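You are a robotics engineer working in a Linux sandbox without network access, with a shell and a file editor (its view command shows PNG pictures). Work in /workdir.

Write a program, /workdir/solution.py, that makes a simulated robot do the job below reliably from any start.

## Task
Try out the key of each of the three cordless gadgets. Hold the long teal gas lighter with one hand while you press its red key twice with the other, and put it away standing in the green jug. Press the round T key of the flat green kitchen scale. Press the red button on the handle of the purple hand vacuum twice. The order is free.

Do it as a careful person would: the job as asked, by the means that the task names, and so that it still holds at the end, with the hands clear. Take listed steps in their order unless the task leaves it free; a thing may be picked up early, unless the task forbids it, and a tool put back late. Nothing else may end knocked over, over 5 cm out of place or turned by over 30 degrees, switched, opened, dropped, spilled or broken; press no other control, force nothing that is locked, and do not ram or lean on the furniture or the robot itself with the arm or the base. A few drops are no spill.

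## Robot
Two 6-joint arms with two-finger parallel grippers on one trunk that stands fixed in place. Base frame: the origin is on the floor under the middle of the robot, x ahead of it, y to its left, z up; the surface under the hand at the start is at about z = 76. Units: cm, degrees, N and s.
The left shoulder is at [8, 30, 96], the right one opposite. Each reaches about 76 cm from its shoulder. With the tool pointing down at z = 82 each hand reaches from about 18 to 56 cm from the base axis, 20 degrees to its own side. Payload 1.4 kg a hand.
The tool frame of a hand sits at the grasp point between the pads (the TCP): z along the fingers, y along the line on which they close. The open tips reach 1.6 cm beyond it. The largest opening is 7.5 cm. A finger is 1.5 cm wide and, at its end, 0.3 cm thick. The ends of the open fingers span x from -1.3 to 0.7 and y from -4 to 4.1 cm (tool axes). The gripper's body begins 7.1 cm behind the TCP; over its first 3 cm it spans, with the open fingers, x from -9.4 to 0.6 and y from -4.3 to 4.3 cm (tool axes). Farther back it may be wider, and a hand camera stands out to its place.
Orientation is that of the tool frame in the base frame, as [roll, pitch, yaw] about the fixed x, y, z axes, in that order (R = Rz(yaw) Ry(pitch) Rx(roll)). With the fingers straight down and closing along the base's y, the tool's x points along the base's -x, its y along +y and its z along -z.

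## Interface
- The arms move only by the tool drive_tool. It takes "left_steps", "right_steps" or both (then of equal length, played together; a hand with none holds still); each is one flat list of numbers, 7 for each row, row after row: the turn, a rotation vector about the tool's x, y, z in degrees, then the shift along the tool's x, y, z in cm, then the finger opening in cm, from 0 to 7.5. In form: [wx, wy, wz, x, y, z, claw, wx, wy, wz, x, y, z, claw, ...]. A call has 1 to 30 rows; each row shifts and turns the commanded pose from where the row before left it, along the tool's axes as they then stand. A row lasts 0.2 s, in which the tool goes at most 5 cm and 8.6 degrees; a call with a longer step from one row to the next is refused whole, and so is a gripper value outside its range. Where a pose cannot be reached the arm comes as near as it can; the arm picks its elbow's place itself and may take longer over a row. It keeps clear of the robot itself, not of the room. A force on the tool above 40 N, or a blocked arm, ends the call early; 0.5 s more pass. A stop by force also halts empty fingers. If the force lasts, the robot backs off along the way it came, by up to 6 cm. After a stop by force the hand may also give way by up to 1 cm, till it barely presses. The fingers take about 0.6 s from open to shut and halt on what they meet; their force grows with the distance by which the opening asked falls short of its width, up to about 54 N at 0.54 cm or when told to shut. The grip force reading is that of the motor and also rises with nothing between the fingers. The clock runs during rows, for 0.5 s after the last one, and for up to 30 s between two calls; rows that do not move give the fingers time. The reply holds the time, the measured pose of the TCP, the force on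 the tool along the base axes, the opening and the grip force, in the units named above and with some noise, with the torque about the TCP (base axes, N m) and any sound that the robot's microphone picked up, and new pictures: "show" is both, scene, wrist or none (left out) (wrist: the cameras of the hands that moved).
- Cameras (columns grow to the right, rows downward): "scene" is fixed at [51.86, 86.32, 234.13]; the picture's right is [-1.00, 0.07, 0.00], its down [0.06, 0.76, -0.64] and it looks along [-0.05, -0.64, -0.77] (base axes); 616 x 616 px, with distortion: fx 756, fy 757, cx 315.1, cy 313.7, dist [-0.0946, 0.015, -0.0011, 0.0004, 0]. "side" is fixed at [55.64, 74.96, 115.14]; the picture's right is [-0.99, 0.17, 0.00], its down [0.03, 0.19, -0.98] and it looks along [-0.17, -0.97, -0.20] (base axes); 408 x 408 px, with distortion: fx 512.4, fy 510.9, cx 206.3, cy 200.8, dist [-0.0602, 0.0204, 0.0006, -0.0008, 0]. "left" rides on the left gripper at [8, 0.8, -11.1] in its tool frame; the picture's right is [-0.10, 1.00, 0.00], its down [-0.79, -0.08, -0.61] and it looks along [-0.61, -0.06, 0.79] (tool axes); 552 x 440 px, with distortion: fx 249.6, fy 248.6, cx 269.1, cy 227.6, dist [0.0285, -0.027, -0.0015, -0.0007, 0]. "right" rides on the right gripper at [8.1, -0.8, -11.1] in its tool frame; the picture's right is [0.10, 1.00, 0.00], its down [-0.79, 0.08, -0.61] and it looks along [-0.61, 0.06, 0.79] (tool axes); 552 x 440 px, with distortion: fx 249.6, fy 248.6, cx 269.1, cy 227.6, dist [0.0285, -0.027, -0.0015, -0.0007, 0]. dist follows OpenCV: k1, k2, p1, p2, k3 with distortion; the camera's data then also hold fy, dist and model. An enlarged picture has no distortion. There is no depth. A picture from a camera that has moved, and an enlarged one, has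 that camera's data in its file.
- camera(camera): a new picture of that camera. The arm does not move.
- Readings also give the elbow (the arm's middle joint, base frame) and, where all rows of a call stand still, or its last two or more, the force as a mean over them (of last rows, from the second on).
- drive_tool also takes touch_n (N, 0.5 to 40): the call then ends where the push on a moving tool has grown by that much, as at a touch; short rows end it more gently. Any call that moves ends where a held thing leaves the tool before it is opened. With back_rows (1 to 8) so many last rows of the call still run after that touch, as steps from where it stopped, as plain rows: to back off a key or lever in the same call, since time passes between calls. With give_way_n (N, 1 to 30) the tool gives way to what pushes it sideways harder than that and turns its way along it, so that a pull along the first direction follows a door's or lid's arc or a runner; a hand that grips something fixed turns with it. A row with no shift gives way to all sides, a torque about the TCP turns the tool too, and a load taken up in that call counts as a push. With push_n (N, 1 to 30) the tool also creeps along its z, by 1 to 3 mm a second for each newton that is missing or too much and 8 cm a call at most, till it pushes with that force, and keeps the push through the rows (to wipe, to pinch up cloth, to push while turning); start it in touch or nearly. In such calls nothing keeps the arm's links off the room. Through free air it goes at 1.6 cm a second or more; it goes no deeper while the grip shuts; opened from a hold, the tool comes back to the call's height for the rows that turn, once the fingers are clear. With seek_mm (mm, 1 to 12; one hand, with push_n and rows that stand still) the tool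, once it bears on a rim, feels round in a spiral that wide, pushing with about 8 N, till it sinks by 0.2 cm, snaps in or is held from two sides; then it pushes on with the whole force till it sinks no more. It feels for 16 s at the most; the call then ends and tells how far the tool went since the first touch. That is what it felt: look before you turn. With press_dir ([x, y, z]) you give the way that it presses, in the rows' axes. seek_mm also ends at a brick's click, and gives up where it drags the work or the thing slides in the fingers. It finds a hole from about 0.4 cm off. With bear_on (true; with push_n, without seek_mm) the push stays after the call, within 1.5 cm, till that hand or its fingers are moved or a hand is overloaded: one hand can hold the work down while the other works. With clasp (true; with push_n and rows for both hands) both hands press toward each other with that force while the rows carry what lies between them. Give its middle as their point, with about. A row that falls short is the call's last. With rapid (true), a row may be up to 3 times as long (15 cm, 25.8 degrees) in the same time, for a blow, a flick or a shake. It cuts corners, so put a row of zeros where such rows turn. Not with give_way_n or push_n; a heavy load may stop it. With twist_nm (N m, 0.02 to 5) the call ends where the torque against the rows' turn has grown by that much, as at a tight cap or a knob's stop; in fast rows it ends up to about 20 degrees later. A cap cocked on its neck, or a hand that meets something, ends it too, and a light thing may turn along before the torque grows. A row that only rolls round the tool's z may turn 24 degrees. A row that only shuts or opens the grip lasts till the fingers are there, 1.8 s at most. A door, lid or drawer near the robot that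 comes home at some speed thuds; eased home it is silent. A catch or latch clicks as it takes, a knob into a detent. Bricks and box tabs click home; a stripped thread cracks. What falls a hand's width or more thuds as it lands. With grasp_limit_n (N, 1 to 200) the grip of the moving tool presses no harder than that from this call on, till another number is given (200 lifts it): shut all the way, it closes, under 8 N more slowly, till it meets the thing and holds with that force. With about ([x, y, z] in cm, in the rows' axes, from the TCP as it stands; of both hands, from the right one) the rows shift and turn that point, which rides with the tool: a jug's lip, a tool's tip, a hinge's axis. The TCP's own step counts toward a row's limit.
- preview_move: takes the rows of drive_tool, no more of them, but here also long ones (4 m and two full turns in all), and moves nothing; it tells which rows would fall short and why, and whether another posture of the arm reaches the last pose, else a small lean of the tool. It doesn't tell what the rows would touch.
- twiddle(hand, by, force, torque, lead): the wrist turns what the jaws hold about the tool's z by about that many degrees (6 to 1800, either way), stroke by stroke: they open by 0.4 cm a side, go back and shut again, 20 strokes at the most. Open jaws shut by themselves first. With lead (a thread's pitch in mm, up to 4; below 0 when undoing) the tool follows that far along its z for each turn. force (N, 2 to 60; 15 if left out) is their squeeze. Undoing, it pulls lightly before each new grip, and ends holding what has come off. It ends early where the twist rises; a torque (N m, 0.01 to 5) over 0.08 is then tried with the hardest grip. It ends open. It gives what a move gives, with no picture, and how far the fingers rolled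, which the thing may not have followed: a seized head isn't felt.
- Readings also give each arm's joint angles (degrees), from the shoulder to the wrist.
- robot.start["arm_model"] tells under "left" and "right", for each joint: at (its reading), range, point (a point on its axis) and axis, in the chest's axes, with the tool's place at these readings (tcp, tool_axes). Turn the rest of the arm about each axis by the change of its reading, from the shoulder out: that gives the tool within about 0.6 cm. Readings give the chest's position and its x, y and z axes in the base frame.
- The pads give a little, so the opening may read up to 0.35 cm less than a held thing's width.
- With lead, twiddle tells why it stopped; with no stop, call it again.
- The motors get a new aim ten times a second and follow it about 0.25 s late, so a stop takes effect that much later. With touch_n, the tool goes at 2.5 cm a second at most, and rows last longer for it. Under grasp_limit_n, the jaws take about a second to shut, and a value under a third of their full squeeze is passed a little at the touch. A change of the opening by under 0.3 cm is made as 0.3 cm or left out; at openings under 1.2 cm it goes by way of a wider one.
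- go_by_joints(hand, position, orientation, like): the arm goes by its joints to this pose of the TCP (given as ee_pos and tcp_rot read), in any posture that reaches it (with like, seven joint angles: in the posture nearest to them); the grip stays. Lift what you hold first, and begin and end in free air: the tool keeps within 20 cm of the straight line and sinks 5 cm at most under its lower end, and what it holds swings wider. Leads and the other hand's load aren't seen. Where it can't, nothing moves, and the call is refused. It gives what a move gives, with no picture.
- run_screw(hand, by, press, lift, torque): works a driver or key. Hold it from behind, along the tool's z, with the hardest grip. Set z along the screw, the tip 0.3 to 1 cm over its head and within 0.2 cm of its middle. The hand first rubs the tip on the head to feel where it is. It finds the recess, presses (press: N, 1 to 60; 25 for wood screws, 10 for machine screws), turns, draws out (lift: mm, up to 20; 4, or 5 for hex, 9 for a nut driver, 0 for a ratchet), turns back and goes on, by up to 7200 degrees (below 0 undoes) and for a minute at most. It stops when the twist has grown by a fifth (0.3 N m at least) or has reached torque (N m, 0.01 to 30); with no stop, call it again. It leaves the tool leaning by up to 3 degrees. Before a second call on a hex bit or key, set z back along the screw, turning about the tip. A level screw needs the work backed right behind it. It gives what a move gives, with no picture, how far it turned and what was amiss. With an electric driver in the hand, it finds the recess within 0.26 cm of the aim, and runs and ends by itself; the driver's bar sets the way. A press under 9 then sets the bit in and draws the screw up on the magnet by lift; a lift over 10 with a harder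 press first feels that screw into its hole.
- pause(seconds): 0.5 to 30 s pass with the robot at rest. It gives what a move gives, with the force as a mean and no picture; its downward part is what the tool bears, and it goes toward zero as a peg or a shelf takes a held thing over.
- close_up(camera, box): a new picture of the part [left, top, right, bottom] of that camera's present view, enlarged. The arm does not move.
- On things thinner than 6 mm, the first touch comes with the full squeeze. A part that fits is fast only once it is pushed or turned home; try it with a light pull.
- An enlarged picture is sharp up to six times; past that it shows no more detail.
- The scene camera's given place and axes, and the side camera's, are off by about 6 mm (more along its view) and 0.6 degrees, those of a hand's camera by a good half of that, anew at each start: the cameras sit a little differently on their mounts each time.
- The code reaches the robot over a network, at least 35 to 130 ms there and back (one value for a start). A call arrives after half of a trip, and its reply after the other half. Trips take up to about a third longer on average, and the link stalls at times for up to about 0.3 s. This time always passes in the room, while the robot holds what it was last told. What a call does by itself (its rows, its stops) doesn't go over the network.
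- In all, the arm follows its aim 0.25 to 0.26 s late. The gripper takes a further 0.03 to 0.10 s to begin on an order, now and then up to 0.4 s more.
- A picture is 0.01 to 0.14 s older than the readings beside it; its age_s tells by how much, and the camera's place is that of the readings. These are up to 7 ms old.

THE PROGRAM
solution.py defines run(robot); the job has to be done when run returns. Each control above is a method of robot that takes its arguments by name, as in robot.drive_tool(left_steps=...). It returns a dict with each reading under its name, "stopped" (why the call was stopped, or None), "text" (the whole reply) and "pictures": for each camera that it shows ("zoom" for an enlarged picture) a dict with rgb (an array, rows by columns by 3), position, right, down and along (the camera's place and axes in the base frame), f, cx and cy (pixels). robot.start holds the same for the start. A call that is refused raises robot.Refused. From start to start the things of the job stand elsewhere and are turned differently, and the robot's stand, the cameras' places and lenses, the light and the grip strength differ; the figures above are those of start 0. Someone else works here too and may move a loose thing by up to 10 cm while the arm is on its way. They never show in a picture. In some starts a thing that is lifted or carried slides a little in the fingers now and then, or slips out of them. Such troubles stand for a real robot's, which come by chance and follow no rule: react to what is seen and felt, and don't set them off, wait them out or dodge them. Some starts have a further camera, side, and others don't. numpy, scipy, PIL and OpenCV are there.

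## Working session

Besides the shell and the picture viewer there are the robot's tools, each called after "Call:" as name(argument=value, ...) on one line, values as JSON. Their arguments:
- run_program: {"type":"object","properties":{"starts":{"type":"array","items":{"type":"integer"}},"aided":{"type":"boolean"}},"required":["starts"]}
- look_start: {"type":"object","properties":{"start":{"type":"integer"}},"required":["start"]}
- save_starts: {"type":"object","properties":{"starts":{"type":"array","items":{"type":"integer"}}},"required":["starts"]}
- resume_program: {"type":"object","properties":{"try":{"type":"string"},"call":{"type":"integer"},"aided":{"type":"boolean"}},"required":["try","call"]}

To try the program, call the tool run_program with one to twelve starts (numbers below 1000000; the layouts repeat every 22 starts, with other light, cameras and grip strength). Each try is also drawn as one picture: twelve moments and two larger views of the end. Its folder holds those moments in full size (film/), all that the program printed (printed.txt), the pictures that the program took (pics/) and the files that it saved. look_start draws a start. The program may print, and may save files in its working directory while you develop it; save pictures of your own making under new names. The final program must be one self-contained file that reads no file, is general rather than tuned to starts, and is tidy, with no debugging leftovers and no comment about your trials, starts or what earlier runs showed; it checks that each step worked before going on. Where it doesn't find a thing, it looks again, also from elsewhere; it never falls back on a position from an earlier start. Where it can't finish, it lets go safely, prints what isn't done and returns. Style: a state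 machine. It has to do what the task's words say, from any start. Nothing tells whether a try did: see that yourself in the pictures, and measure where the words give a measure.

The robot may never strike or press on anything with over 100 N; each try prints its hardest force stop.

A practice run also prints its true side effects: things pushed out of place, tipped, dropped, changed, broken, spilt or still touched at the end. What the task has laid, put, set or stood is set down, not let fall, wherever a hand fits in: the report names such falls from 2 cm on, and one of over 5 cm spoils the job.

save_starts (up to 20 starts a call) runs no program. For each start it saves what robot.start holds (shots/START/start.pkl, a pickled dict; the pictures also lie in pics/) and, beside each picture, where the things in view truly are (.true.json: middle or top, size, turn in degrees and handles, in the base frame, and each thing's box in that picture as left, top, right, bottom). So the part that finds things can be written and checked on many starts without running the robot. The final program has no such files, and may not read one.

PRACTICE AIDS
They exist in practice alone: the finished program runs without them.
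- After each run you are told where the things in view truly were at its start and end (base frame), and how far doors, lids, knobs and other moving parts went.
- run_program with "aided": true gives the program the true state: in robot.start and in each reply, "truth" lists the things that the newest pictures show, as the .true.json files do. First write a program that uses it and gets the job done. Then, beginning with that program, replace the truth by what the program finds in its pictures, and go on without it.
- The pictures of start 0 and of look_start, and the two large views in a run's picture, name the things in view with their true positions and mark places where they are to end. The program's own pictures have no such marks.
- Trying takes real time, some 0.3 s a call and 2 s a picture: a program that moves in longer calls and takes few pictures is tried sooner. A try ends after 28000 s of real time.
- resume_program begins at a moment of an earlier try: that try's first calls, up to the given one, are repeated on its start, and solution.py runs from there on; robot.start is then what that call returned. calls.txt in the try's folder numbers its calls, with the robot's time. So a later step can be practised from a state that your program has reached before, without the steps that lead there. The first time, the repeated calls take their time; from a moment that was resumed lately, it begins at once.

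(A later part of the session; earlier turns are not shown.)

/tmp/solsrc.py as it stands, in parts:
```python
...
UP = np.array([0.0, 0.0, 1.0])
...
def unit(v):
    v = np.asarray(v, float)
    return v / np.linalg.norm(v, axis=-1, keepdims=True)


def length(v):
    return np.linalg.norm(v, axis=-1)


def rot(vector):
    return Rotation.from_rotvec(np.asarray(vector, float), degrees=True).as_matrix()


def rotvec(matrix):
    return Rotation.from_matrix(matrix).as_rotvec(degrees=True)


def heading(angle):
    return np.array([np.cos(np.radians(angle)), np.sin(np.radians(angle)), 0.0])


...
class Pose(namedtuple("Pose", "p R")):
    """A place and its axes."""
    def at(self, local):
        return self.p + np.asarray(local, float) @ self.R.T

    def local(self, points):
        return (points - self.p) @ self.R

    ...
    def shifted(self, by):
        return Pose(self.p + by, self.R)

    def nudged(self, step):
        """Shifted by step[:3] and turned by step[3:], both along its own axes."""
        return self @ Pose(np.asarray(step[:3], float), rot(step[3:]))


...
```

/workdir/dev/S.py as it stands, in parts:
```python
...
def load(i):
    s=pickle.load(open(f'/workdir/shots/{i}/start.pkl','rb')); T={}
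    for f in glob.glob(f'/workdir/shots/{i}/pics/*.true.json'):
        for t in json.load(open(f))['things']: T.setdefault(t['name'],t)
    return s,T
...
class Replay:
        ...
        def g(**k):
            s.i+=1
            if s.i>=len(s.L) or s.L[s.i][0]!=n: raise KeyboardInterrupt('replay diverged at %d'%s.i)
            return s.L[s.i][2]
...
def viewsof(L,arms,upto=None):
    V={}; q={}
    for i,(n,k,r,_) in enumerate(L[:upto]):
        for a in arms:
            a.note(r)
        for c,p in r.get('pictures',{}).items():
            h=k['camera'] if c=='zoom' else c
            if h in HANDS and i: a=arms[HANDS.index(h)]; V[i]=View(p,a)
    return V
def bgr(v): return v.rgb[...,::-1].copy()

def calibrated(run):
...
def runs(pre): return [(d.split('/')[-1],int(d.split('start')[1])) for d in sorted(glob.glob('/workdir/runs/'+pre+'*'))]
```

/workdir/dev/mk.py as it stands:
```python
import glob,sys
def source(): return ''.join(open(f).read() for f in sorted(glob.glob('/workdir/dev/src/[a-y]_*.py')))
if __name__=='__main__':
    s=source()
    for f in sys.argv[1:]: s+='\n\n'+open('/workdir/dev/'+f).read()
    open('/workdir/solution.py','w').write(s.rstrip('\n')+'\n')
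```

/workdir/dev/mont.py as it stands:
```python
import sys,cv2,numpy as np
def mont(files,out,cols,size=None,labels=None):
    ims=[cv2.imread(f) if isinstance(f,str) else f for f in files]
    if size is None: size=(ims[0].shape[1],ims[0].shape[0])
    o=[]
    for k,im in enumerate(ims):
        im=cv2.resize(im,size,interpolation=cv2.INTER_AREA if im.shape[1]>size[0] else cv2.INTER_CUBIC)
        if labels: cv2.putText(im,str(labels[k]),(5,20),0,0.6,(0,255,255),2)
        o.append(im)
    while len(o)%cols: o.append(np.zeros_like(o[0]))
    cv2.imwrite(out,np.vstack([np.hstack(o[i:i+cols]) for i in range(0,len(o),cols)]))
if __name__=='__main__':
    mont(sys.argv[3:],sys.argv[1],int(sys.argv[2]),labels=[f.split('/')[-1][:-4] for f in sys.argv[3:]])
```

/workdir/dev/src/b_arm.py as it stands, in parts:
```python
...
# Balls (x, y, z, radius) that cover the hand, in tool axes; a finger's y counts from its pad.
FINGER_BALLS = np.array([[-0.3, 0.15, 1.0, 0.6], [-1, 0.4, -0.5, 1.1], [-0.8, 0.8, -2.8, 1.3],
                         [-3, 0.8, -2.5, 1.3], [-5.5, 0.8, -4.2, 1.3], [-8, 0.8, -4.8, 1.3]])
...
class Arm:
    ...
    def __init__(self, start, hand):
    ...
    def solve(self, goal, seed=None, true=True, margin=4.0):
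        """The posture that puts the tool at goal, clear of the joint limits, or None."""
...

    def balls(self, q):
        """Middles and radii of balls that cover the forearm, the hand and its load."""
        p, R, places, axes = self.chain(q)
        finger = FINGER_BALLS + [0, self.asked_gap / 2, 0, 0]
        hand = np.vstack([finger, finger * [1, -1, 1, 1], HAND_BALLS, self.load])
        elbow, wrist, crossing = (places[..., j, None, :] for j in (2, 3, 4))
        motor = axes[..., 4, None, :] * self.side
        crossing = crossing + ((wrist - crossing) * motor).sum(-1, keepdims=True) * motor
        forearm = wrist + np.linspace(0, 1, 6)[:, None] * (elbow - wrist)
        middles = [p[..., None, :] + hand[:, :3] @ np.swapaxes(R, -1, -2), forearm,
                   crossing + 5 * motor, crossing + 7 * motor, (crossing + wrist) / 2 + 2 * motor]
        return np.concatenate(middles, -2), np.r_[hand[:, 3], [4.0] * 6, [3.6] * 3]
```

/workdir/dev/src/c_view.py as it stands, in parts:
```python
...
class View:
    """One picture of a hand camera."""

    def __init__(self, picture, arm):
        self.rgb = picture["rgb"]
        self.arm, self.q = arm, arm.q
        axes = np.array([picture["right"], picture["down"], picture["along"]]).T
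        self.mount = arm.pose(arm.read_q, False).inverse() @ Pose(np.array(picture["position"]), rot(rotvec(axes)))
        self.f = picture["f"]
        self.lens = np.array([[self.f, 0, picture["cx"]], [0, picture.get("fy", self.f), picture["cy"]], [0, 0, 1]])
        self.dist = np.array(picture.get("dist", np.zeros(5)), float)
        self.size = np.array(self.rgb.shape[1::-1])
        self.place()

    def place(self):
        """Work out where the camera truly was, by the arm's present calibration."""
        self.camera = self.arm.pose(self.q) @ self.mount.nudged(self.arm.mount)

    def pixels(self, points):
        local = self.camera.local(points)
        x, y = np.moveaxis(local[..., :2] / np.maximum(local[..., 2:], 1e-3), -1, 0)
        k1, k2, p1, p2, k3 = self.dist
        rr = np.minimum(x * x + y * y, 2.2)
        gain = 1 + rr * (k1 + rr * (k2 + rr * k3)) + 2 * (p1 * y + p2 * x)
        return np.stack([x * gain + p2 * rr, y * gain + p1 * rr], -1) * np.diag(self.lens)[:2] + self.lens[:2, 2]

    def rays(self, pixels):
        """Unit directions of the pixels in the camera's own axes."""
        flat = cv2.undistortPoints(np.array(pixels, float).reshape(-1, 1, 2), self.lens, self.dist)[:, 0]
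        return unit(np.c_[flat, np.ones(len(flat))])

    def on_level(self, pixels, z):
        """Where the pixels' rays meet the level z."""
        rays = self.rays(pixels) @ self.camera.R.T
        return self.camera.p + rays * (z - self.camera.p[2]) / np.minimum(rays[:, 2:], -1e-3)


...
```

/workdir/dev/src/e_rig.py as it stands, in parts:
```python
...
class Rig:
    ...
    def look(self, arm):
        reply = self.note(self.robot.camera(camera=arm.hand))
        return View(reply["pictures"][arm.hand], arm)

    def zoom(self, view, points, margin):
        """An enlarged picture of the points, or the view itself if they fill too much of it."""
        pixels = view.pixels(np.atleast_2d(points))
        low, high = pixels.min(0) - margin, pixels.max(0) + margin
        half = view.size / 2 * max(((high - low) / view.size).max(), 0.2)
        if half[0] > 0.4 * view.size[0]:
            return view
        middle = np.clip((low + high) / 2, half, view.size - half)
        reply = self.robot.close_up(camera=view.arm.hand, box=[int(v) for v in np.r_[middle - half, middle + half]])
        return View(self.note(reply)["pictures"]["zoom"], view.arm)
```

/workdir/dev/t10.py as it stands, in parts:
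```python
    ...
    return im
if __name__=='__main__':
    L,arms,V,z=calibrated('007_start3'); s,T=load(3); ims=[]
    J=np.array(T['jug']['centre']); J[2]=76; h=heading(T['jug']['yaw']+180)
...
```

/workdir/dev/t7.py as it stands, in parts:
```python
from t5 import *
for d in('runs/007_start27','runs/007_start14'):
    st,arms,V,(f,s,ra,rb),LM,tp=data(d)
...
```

View /workdir/dev/m1.png

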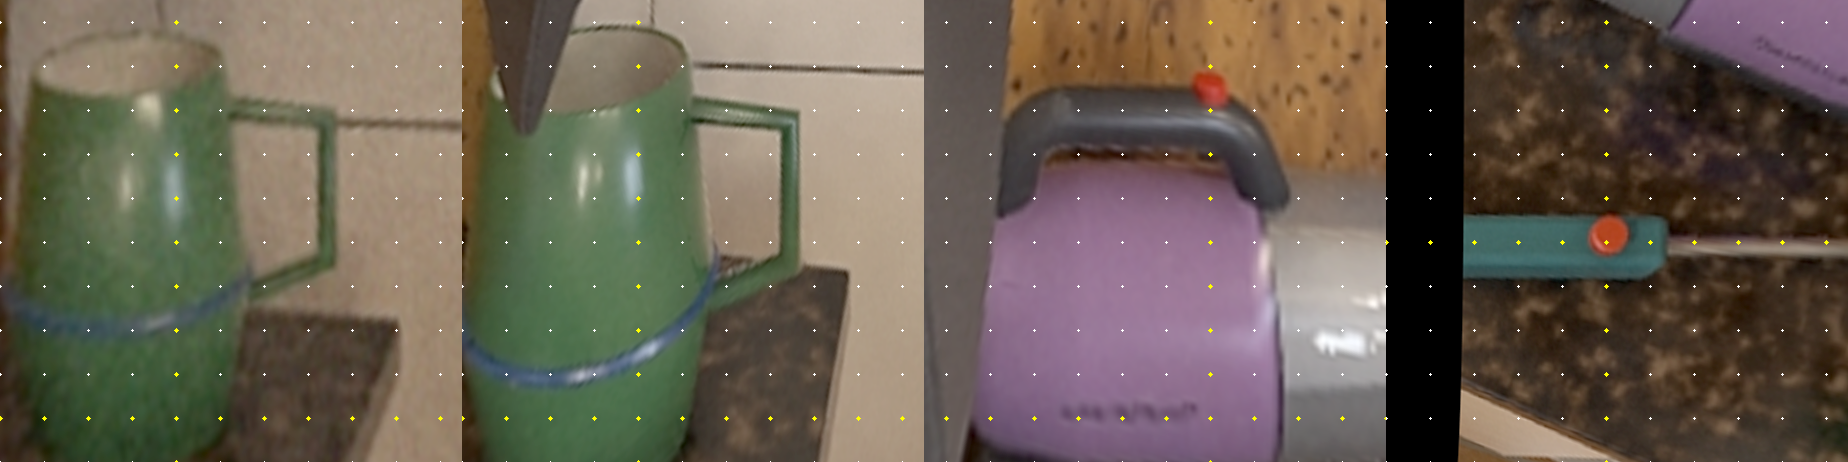

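```bash
cd /workdir; cat > dev/src/d_things.py <<'EOF'
# ---------------------------------------------------------------- the things and how to find them

# Hue from and to (half degrees), saturation from and to, least brightness.
COLOURS = {"red": (-7, 8, 135, 255, 35), "teal": (76, 102, 55, 255, 22), "green": (38, 75, 70, 255, 25),
           "mint": (33, 85, 28, 100, 60), "purple": (130, 172, 45, 150, 35)}
AROUND = np.array([heading(a)[:2] for a in range(0, 360, 15)])


def ring(radius, z, x=0.0):
    """Points round a level circle, as balls (x, y, z, radius) of no size."""
    return np.c_[AROUND * radius + [x, 0], np.full(len(AROUND), z), np.zeros(len(AROUND))]


def button(radius, height):
    return np.vstack([ring(radius, 0), ring(radius, -height)])


def block(xs, ys, zs, edge):
    """The corner balls of a block with rounded edges."""
    return np.array([[*corner, edge] for corner in itertools.product(*[(a + edge, b - edge) for a, b in (xs, ys, zs)])])


def slab(xs, ys, zs, corner):
    """The edge points of a slab with rounded corners."""
    return np.vstack([ring(corner, z) + [x, y, 0, 0] for x in (xs[0] + corner, xs[1] - corner)
                      for y in (ys[0] + corner, ys[1] - corner) for z in zs])


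# Each thing's axes start at the middle of its key's top (the jug's: of its mouth), with z up.
# parts: the colour and the convex shape of its body and of its key. bulk: capsules (end, end, radius) round it.
# rests: the ways it can lie, as a roll about its x and the height of its origin over the worktop.
Thing = namedtuple("Thing", "name parts bulk rests")
LIGHTER = Thing("lighter",
                [("teal", block((-8.0, 2.8), (-1.2, 1.2), (-3.8, -0.8), 0.4)), ("red", button(0.78, 0.8))],
                [((-6.6, 0, -2.3), (1.5, 0, -2.3), 1.7), ((3, 0, -2.3), (15.6, 0, -2.3), 0.5)],
                [(0, 3.8), (90, 1.2), (-90, 1.2)])
VACUUM = Thing("vacuum",
               [("purple", np.vstack([ring(5.0, x)[:, [2, 0, 1, 3]] + [0, 0, -9.3, 0] for x in (-9.5, 2.7)])),
                ("red", button(0.7, 0.5))],
               [((-6, 0, -9.5), (10, 0, -9.8), 5.6), ((10, 0, -10.5), (24, 0, -12), 4.4), ((-8, 0, -2), (1, 0, -2), 1.7)],
               [(0, 15.4)])
SCALE = Thing("scale", [("mint", slab((-1.7, 14.1), (-2.8, 9.4), (-1.4, -0.2), 2.0)), ("dark", button(0.95, 0.2))],
              [], [(0, 1.5)])
JUG = Thing("jug",
            [("green", np.vstack([ring(4.3, 0), ring(5.1, -7), ring(5.25, -10), ring(4.4, -16),
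                                  [[9.3, 0, -2.4, 0.5], [9.3, 0, -8.8, 0.5]]]))],
            [((0, 0, -16), (0, 0, -4.5), 5.4)]
            + [(4 * heading(a) - 0.4 * UP, 4 * heading(a + 45) - 0.4 * UP, 0.6) for a in range(0, 360, 45)]
            + [((4, 0, -2.4), (9.3, 0, -2.4), 0.7), ((9.3, 0, -2.4), (9.3, 0, -9), 0.7)],
            [(0, 16.0)])
THINGS = (VACUUM, SCALE, LIGHTER, JUG)
ON_WORKTOP = np.array([10, 10, 0.12, 0.3, 0.3, 60])      # how freely a fit may shift and turn a thing that lies


def colour_mask(hsv, colour):
    hue, saturation, value = np.moveaxis(hsv.astype(int), 2, 0)
    if colour == "dark":
        mint = colour_mask(hsv, "mint")
        return value < (0.55 * np.percentile(value[mint], 70) if mint.any() else 0)
    first, last, palest, fullest, darkest = COLOURS[colour]
    return ((hue - first) % 180 <= last - first) & (saturation >= palest) & (saturation <= fullest) & (value >= darkest)


def patches(view, colour):
    """The view's patches of a colour as (area, middle, border), the largest first."""
    if colour not in view.patches:
        hsv = cv2.cvtColor(cv2.GaussianBlur(view.rgb, (0, 0), 0.6 * np.sqrt(view.f / 250)), cv2.COLOR_RGB2HSV)
        mask = cv2.morphologyEx(colour_mask(hsv, colour).astype(np.uint8), cv2.MORPH_OPEN, np.ones((3, 3)))
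        borders, nesting = cv2.findContours(mask, cv2.RETR_CCOMP, cv2.CHAIN_APPROX_NONE)
        found = [(cv2.contourArea(b), b[:, 0].mean(0), b[:, 0]) for k, b in enumerate(borders) if nesting[0, k, 3] < 0]
        view.patches[colour] = sorted([f for f in found if f[0] >= 10], key=lambda f: -f[0])
    return view.patches[colour]


def outline(view, colour, points, slack):
    """Normals of planes through the camera that touch the colour's patch within slack of the points."""
    if view.camera.local(points)[:, 2].min() < 3:
        return None
    hull = cv2.convexHull(view.pixels(points).astype(np.float32))
    reach = slack * view.f / length(points.mean(0) - view.camera.p)
    most = 1.5 * cv2.contourArea(hull) + reach * cv2.arcLength(hull, True)
    near = [p for p in patches(view, colour) if p[0] < most and cv2.pointPolygonTest(hull, tuple(p[1]), True) > -reach]
    if not near:
        return None
    near = [p for p in near if p[0] > 0.06 * near[0][0]][:1 if colour in ("red", "dark") else 5]
    rays = view.rays(cv2.convexHull(np.vstack([p[2] for p in near])))
    extent = (rays[:, :2] / rays[:, 2:] @ AROUND.T).max(0) + 0.5 / view.f
    return unit(np.c_[AROUND, -extent]) @ view.camera.R.T


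def fit(thing, views, guess, spread, slacks=(3.0, 1.2, 0.5)):
    """Move a thing's shapes from a guess till they touch its outlines in the views.

    Returns the pose, and for each part how many tangents agree with it and how many ought to.
    """
    pose = guess
    for slack in slacks:
        outlines = [(k, view, balls, outline(view, colour, pose.at(balls[:, :3]), slack + balls[:, 3].max()))
                    for k, (colour, balls) in enumerate(thing.parts) for view in views]
        for tolerance in slack * np.array([0.5, 0.3, 0.2, 0.15]):
            curvature = np.diag(spread ** -2.0)
            slope = curvature @ np.r_[pose.p - guess.p, rotvec(pose.R @ guess.R.T)]
            agree = np.zeros((len(thing.parts), 2))
            for k, view, balls, normals in outlines:
                points = pose.at(balls[:, :3])
                if normals is None:
                    agree[k, 1] += len(AROUND) * view.sees(points).all()
                    continue
                beyond = normals @ (points - view.camera.p).T + balls[:, 3]
                touching = balls[beyond.argmax(1)]
                points, error = pose.at(touching[:, :3]) + normals * touching[:, 3:], beyond.max(1)
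                shown, blur = view.sees(points), 0.8 * length(points - view.camera.p) / view.f
                J = np.c_[normals, np.radians(np.cross(points - pose.p, normals))]
                weight = shown / (tolerance ** 2 + blur ** 2 + error ** 2)
                curvature, slope = curvature + (J.T * weight) @ J, slope + (J.T * weight) @ error
                agree[k] += (shown & (np.abs(error) < 0.2 + 0.03 * np.ptp(balls[:, 1]) + 1.5 * blur)).sum(), shown.sum()
            step = -np.linalg.solve(curvature, slope)
            pose = Pose(pose.p + step[:3], rot(step[3:]) @ pose.R)
    return pose, agree


def convincing(agree):
    """Whether the body's outline bears a fit out, and the key's does not speak against it."""
    return agree[0, 0] >= 10 and agree[:, 0].sum() >= 0.55 * agree[:, 1].sum()


def search(thing, views, counter):
    """The pose of a thing that rests on the worktop anywhere in the views, or None."""
    colour, body = thing.parts[0]
    middle, spots, best, best_score = body[:, :3].mean(0), [], None, 0
    for view in views:
        for area, centre, _ in patches(view, colour)[:3]:
            spot = view.on_level(centre, counter + thing.rests[0][1] + middle[2])[0]
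            size = area * (length(spot - view.camera.p) / view.f) ** 2
            if size > 0.1 * np.sort(np.ptp(body[:, :3], axis=0))[1:].prod() and length(spot[:2]) < 100:
                spots.append((area, spot, view))
    tried = []
    for _, spot, view in sorted(spots, key=lambda s: -s[0]):
        if any(length(spot - other) < 3 for other in tried) or len(tried) == 4:
            continue
        tried.append(spot)
        some = [view] + [v for v in views if v is not view and v.sees(spot[None])[0]][-4:]
        for (roll, height), yaw in itertools.product(thing.rests, range(0, 360, 45)):
            R = rot([0, 0, yaw]) @ rot([roll, 0, 0])
            pose, agree = fit(thing, some, Pose(np.r_[(spot - R @ middle)[:2], counter + height], R), ON_WORKTOP)
            score = (1.5 * agree[:, 0] - 0.5 * agree[:, 1]).sum()
            if convincing(agree) and score > best_score:
                best, best_score = pose, score
    return best


EOF
python3 - <<'EOF'
s=open('dev/src/c_view.py').read()
s=s.replace('''    def __init__(self, picture, arm):
        self.rgb = picture["rgb"]
        self.arm, self.q = arm, arm.q
''','''    def __init__(self, picture, arm, arms):
        self.rgb, self.patches = picture["rgb"], {}
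        self.arm, self.q, self.postures = arm, arm.q, {a: a.q for a in arms}
''')
s=s.replace('''"""Work out where the camera truly was, by the arm's present calibration."""''','''"""Work out where the camera and the arms truly were, by the present calibration."""''')
s=s.replace('''self.mount.nudged(self.arm.mount)

''','''self.mount.nudged(self.arm.mount)
        middles, radii = (np.concatenate(part) for part in zip(*[a.balls(q, False) for a, q in self.postures.items()]))
        ahead = self.camera.local(middles)[:, 2] > radii + 2
        self.in_the_way = middles[ahead] - self.camera.p, radii[ahead]

    def sees(self, points):
        """Which of the points lie in the picture with no part of the arms before them."""
        pixels, lines = self.pixels(points), points - self.camera.p
        middles, radii = self.in_the_way
        along = np.minimum(unit(lines) @ middles.T, length(lines)[:, None] - 0.5)
        free = (middles ** 2).sum(1) - 2 * along * (unit(lines) @ middles.T) + along ** 2 > radii ** 2
        return free.all(1) & ((pixels > 3) & (pixels < self.size - 4)).all(1) & (lines @ self.camera.R[:, 2] > 3)

''',1)
open('dev/src/c_view.py','w').write(s)
s=open('dev/src/b_arm.py').read()
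s=s.replace("def balls(self, q):","def balls(self, q, loaded=True):").replace("HAND_BALLS, self.load])","HAND_BALLS] + [self.load] * loaded)").replace("[[-0.3, 0.15, 1.0, 0.6], [-1, 0.4, -0.5, 1.1], [-0.8, 0.8, -2.8, 1.3],","[[0, 0.15, 1.0, 0.6], [-0.7, 0.4, -0.5, 1.2], [-0.6, 0.7, -2.6, 1.3],")
open('dev/src/b_arm.py','w').write(s)
s=open('dev/src/e_rig.py').read()
s=s.replace("[arm.hand], arm)","[arm.hand], arm, self.arms)").replace('["zoom"], view.arm)','["zoom"], view.arm, self.arms)')
open('dev/src/e_rig.py','w').write(s)
s=open('dev/S.py').read().replace("View(p,a)","View(p,a,arms)")
s+='''
def truepose(T,thing):
    if thing is LIGHTER: return Pose(np.array(T['lighter trigger']['centre'])+[0,0,.4],rot([0,0,T['gas lighter']['yaw']]))
    if thing is VACUUM: return Pose(np.array(T['hand vacuum power button']['centre'])+[0,0,.2],rot([0,0,85]))
    if thing is SCALE: return Pose(np.array(T['kitchen scale tare button']['centre'])+[0,0,.1],rot([0,0,-5]))
    y=T['jug']['yaw']; return Pose(np.array(T['jug']['centre'])+8*UP+2.35*heading(y),rot([0,0,y+180]))
def draw(v,thing,pose,im=None):
    im=bgr(v) if im is None else im
    for c,b in thing.parts:
        P=pose.at(b[:,:3])
        if v.camera.local(P)[:,2].min()<3: continue
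        P=(P[:,None]+b[:,3,None,None]*(np.c_[AROUND,0*AROUND[:,0]]@v.camera.R.T)).reshape(-1,3)
        cv2.polylines(im,[cv2.convexHull(np.int32(np.clip(v.pixels(P),-3000,3000)*8))],True,(0,255,255),1,cv2.LINE_AA,3)
    return im
'''
open('dev/S.py','w').write(s)
EOF
cat > dev/t11.py <<'EOF'
from S import *
for run,st in runs(sys.argv[1]):
    L,arms,V,z=calibrated(run); s,T=load(st); V=list(V.values())[:12]; o=[]
    for th in THINGS:
        t=time.time(); p=search(th,V,z); t=time.time()-t; g=truepose(T,th)
        if p is None: o.append(th.name+' NONE'); continue
        p,ag=fit(th,V,p,ON_WORKTOP); o.append('%s %s %.0f %s t%.0f'%(th.name[0],p.p-g.p,rotvec(p.R@g.R.T)[2],(ag[:,0]/ag[:,1]).round(1),t))
    print(st,*o)
EOF
python3 dev/t11.py 007
```

```text
0 v [-0.06 -0.04 -0.2 ] 3 [0.6 0.8] t0 s [0.14 0.04 0.07] 4 [1.  0.8] t1 l [0.06 0.12 0.16] 0 [1. 1.] t2 j [-0.25 -0.36 -0.34] 14 [0.7] t0
10 v [-0.16 -0.19 -0.17] 4 [0.6 0.8] t0 s [ 0.12 -0.06  0.16] 3 [1.  0.9] t1 l [-0.03 -0.13  0.26] 0 [0.9 1. ] t1 j [-0.29 -0.12 -0.04] -1 [0.7] t0
14 v [-0.06 -0.18 -0.19] 3 [0.6 0.8] t0 s [0.15 0.02 0.26] 4 [1.  0.8] t1 l [ 0.05 -0.04  0.24] 0 [1. 1.] t1 j [-0.16 -0.28 -0.05] 51 [0.7] t0
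27 v [-0.14 -0.52 -0.18] 2 [0.6 0.8] t0 s [ 0.12 -0.19  0.08] 3 [1.  0.8] t1 l [ 0.04 -0.48 -0.02] -0 [0.8 1. ] t1 j [-0.26 -0.83 -0.23] 67 [0.7] t0
3 v [-0.17  0.   -0.14] 4 [0.5 0.9] t0 s [0.06 0.07 0.14] 3 [1.  0.8] t1 l [0.07 0.03 0.15] 0 [0.8 1. ] t1 j [-0.44 -0.14 -0.06] 83 [0.7] t0
31 v [-0.04 -0.1  -0.21] 3 [0.6 0.9] t0 s [ 0.15 -0.1   0.14] 4 [1.  0.9] t1 l [ 0.07 -0.08  0.15] 1 [1. 1.] t2 j [-0.42  0.13 -0.29] -5 [0.8] t0
```

```bash
cd /workdir; cat > dev/t12.py <<'EOF'
from S import *
def crop(v,th,p,im=None,pad=1.25):
    im=draw(v,th,p,(255*(bgr(v)/255)**.7).astype(np.uint8) if im is None else im); u=v.pixels(p.at(np.vstack([b[:,:3] for c,b in th.parts]))); c=(u.min(0)+u.max(0))/2; w=max(np.ptp(u,axis=0).max()*pad,40)
    return cv2.warpAffine(im,np.array([[300/w,0,150-c[0]*300/w],[0,300/w,150-c[1]*300/w]]),(300,300),flags=cv2.INTER_CUBIC)
def maskim(v,th):
    im=(255*(bgr(v)/255)**.7).astype(np.uint8)
    for c,b in th.parts:
        for a,m,bd in patches(v,c)[:30]: im[bd[:,1],bd[:,0]]=(255,0,255) if c!='purple' else (255,255,0)
    return im
if __name__=='__main__':
    ims=[]
    for run,th,ks in(('007_start3',JUG,(4,7,16)),('007_start14',JUG,(4,7,16)),('007_start0',VACUUM,(7,10,13)),('007_start31',SCALE,(4,15)),('007_start27',LIGHTER,(10,))):
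        L,arms,V,z=calibrated(run); s,T=load(int(run[9:])); p=truepose(T,th)
        ims+=[crop(V[k],th,p,maskim(V[k],th)) for k in ks]
    mont(ims,'dev/m1.png',6)
EOF
python3 dev/t12.py
```

```text
(no output)
```

View /workdir/dev/m1.png

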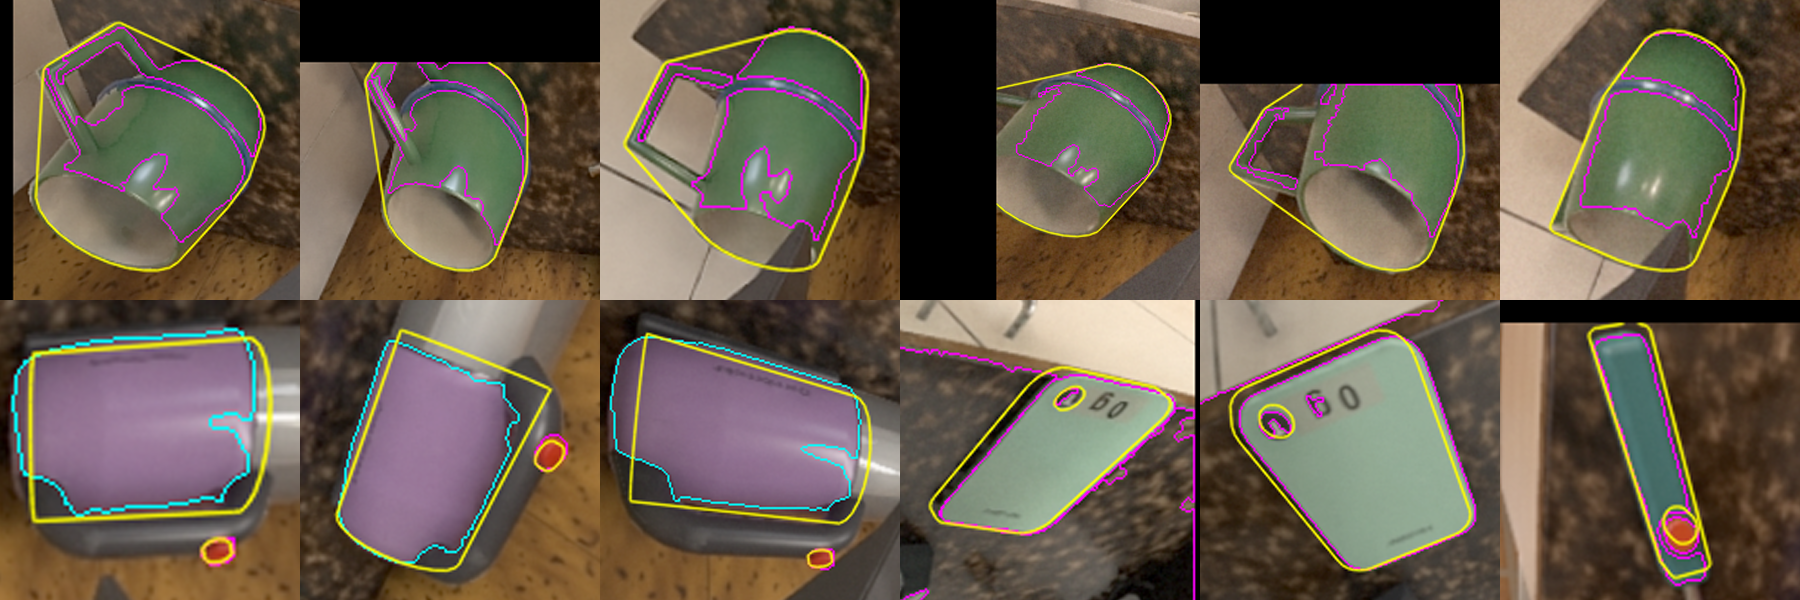

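```bash
cd /workdir; python3 - <<'EOF'
s=open('dev/src/d_things.py').read()
s=s.replace('"green": (38, 75, 70, 255, 25)','"green": (34, 78, 45, 255, 28)').replace("0.55 * np.percentile","0.6 * np.percentile")
s=s.replace('''        mask = cv2.morphologyEx(colour_mask(hsv, colour).astype(np.uint8), cv2.MORPH_OPEN, np.ones((3, 3)))
''','''        mask = colour_mask(hsv, colour).astype(np.uint8)
        if colour != "dark":
            mask = cv2.morphologyEx(mask, cv2.MORPH_OPEN, np.ones((3, 3)))
''')
s=s.replace('''                J = np.c_[normals''','''                if thing is JUG:                 # the far side of its rim shows no green
                    shown &= (touching[:, 2] < 0) | (touching[:, :2] @ unit(pose.local(view.camera.p)[:2]) > -0.5)
                J = np.c_[normals''')
open('dev/src/d_things.py','w').write(s)
EOF
cat > dev/t13.py <<'EOF'
from S import *
def xring(r,x,z): return ring(r,x)[:,[2,0,1,3]]+[0,0,z,0]
M={'lighter':(LIGHTER,lambda a:[block((a[0],a[1]),(-a[2],a[2]),(a[3],a[4]),a[5]),button(a[6],a[7])],[-8,2.8,1.2,-3.8,-.8,.4,.78,.8]),
'vacuum':(VACUUM,lambda a:[np.vstack([xring(a[0],a[1],a[2]),xring(a[3],a[4],a[5]),xring(a[8],a[9],a[10])]),button(a[6],a[7])],[4.8,2,-10,5,-7,-10,.7,.5,3.5,-10.5,-10]),
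'scale':(SCALE,lambda a:[slab((a[0],a[1]),(a[2],a[3]),(a[4],),a[5]),button(a[6],a[7])],[-1.7,14.1,-2.8,9.4,-.2,2,.95,.2]),
'jug':(JUG,lambda a:[np.vstack([ring(a[0],0),ring(a[1],-6),ring(a[2],-10),ring(a[3],-13),ring(a[4],-15.7),[[a[5],0,a[6],.4],[a[5],0,a[7],.4]]])],[4.3,5,5.25,5,4.4,9.3,-2.4,-8.8])}
D=[(calibrated(r),load(st)[1]) for pre in sys.argv[1].split(',') for r,st in runs(pre)]
for name,(th,sh,a0) in M.items():
    O=[];P0=[]
    for i,((L,arms,V,z),T) in enumerate(D):
        p=truepose(T,th); p=p.shifted([0,0,z-76-.05]); q=fit(LIGHTER,list(V.values())[:12],truepose(T,LIGHTER),ON_WORKTOP)[0].p-truepose(T,LIGHTER).p; p=p.shifted([q[0],q[1],0]); P0.append(p)
        for v in list(V.values())[:12]:
            for k,b in enumerate(sh(a0)):
                n=outline(v,th.parts[k][0],p.at(b[:,:3]),1+b[:,3].max())
                if n is None: continue
                t=b[(n@(p.at(b[:,:3])-v.camera.p).T+b[:,3]).argmax(1)]; ok=v.sees(p.at(t[:,:3])+n*t[:,3:])
                if th is JUG: ok&=(t[:,2]<0)|(t[:,:2]@unit(p.local(v.camera.p)[:2])>-.5)
                O.append((i,k,v.camera.p,n[ok]))
    def res(x):
        S=sh(x[:len(a0)]); d=x[len(a0):].reshape(-1,4); P=[p.nudged([*e[:3],0,0,e[3]]) for p,e in zip(P0,d)]
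        return np.concatenate([(n@(P[i].at(S[k][:,:3])-c).T+S[k][:,3]).max(1) for i,k,c,n in O]+[(d*[.7,.7,.7,.1]).ravel(),(x[:len(a0)]-a0)*.1])
    f=least_squares(res,np.r_[a0,np.zeros(4*len(D))],loss='cauchy',f_scale=.2); print(name,f.x[:len(a0)],'res pct',np.percentile(f.fun,[5,15,50,85,95]),'pose',f.x[len(a0):].reshape(-1,4).mean(0))
EOF
python3 dev/t13.py 007
```

```text
lighter [-8.02  2.95  1.19 -3.94 -1.02  0.65  0.85  0.71] res pct [-0.19 -0.11  0.    0.13  0.34] pose [-0.02 -0.01  0.1   0.05]
vacuum [  4.93   1.58 -10.36   4.81  -7.91  -9.32   0.85   0.8    3.15 -10.6   -9.96] res pct [-0.3  -0.14  0.01  0.26  2.87] pose [ 0.03  0.23  0.12 -6.57]
scale [-1.78 14.19 -2.22 10.28 -0.35  2.2   0.91  0.25] res pct [-0.17 -0.1  -0.    0.1   0.17] pose [ 0.02 -0.01  0.03 -0.29]
jug [ 3.9   5.02  5.03  4.73  4.02  9.   -2.12 -7.94] res pct [-0.32 -0.19  0.02  0.36  1.19] pose [ 0.46 -0.26 -0.43  1.39]
```

```bash
cd /workdir; sed -i 's/d\*\[.7,.7,.7,.1\]/d*[3,3,3,1]/; s/loss=.cauchy.,f_scale=.2/loss="soft_l1",f_scale=.1/' dev/t13.py; python3 dev/t13.py 007
```

```text
lighter [-8.05  2.94  1.2  -3.9  -1.11  0.63  0.85  0.69] res pct [-0.21 -0.12 -0.    0.12  0.35] pose [-0.01 -0.01  0.08  0.  ]
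vacuum [  4.43   1.54  -9.84   4.91  -7.43  -9.26   0.85   0.77   2.96 -10.62  -9.93] res pct [-0.56 -0.26 -0.01  0.24  2.22] pose [ 0.05  0.41  0.19 -7.  ]
scale [-1.77 14.21 -2.25 10.25 -0.34  2.19  0.91  0.22] res pct [-0.17 -0.1  -0.    0.1   0.17] pose [ 0.02 -0.01  0.02 -0.07]
jug [ 3.83  5.01  5.04  4.73  4.08  8.76 -2.94 -8.38] res pct [-0.47 -0.24 -0.    0.32  1.16] pose [ 0.45 -0.25 -0.34  0.08]
```

```bash
cd /workdir; sed -i 's/d=x\[len(a0):\].reshape(-1,4);/d=x[len(a0):].reshape(-1,4)*0;/' dev/t13.py; python3 dev/t13.py 007 | grep -E 'vac|jug' | cut -c1-130
```

```text
vacuum [  1.32   2.55  -7.16   5.43  -2.84 -10.56   0.85   0.81   4.47 -10.07 -10.12] res pct [-1.04 -0.25 -0.    0.28  1.27] pose
jug [ 3.31  4.67  5.01  4.76  4.6   9.23 -3.27 -9.42] res pct [-0.56 -0.38 -0.02  0.68  1.42] pose [ 1.1   0.56 -1.96 -0.19]
```

```bash
cd /workdir; python3 - <<'EOF'
s=open('dev/src/d_things.py').read()
s=s.replace("block((-8.0, 2.8), (-1.2, 1.2), (-3.8, -0.8), 0.4)), (\"red\", button(0.78, 0.8))","block((-8.0, 3.0), (-1.2, 1.2), (-3.85, -0.9), 0.6)), (\"red\", button(0.82, 0.75))")
s=s.replace('''np.vstack([ring(5.0, x)[:, [2, 0, 1, 3]] + [0, 0, -9.3, 0] for x in (-9.5, 2.7)])),
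                ("red", button(0.7, 0.5))]''','''np.vstack([ring(radius, x)[:, [2, 0, 1, 3]] + [0, 0, -9.9, 0]
                                      for radius, x in ((4.7, 1.8), (5.2, -5), (4.6, -9), (3, -10.6))])),
                ("red", button(0.8, 0.75))]''')
s=s.replace("slab((-1.7, 14.1), (-2.8, 9.4), (-1.4, -0.2), 2.0)","slab((-1.8, 14.2), (-2.25, 10.25), -0.3, 2.2)").replace("button(0.95, 0.2)","button(0.92, 0.2)")
s=s.replace("def slab(xs, ys, zs, corner)","def slab(xs, ys, z, corner)").replace("ys[1] - corner) for z in zs])","ys[1] - corner)])").replace("The edge points of a slab","The edge points of a level face")
s=s.replace("def ring(radius, z, x=0.0)","def ring(radius, z)").replace("AROUND * radius + [x, 0]","AROUND * radius")
s=s.replace("[ring(4.3, 0), ring(5.1, -7), ring(5.25, -10), ring(4.4, -16),\n                                  [[9.3, 0, -2.4, 0.5], [9.3, 0, -8.8, 0.5]]]","[ring(4.1, 0), ring(5.0, -6), ring(5.15, -10), ring(4.8, -13), ring(4.2, -15.8),\n                                  [[9.3, 0, -2.5, 0.4], [9.3, 0, -8.6, 0.4]]]")
open('dev/src/d_things.py','w').write(s)
EOF
python3 dev/t11.py 007; sed -i "s/for run,th,ks in(.*):/for run,th,ks in(('007_start3',JUG,(4,6,7,16)),('007_start14',JUG,(4,6,7,16)),('007_start0',JUG,(4,6,10,16))):/" dev/t12.py; python3 dev/t12.py
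```

```text
0 v [-0.2   0.15  0.2 ] -3 [0.8 0.9] t0 s [ 0.07 -0.03  0.02] 0 [1. 1.] t1 l [0.07 0.1  0.18] -0 [1. 1.] t2 j [-0.52  0.18 -0.13] 4 [1.] t0
10 v [-0.3  -0.04  0.26] -3 [0.8 0.9] t0 s [ 0.1  -0.13  0.13] -0 [1. 1.] t1 l [-0.04 -0.1   0.24] 0 [0.9 1. ] t1 j [-0.51  0.18  0.02] -0 [1.] t0
14 v [-0.22  0.01  0.25] -3 [0.8 0.9] t0 s [ 0.12 -0.04  0.17] -0 [1. 1.] t1 l [ 0.07 -0.01  0.23] 0 [1. 1.] t1 j [-0.33  0.14  0.03] 6 [0.9] t0
27 v [-0.26 -0.36  0.2 ] -2 [0.8 0.8] t1 s [ 0.05 -0.28  0.02] -0 [1. 1.] t1 l [ 0.04 -0.44 -0.02] -0 [0.8 1. ] t1 j [-0.43 -0.48 -0.24] 68 [0.9] t1
3 v [-0.19  0.12  0.14] -2 [0.8 0.9] t0 s [ 0.02 -0.01  0.06] -0 [1. 1.] t1 l [0.07 0.06 0.13] 0 [0.8 1. ] t1 j [-0.25  0.18 -0.14] -0 [0.8] t0
31 v [-0.19 -0.02  0.17] -2 [0.8 0.9] t1 s [ 0.1  -0.16  0.08] -0 [1. 1.] t1 l [ 0.07 -0.03  0.16] 0 [1. 1.] t2 j [-0.64  0.36 -0.14] -3 [1.] t0
```

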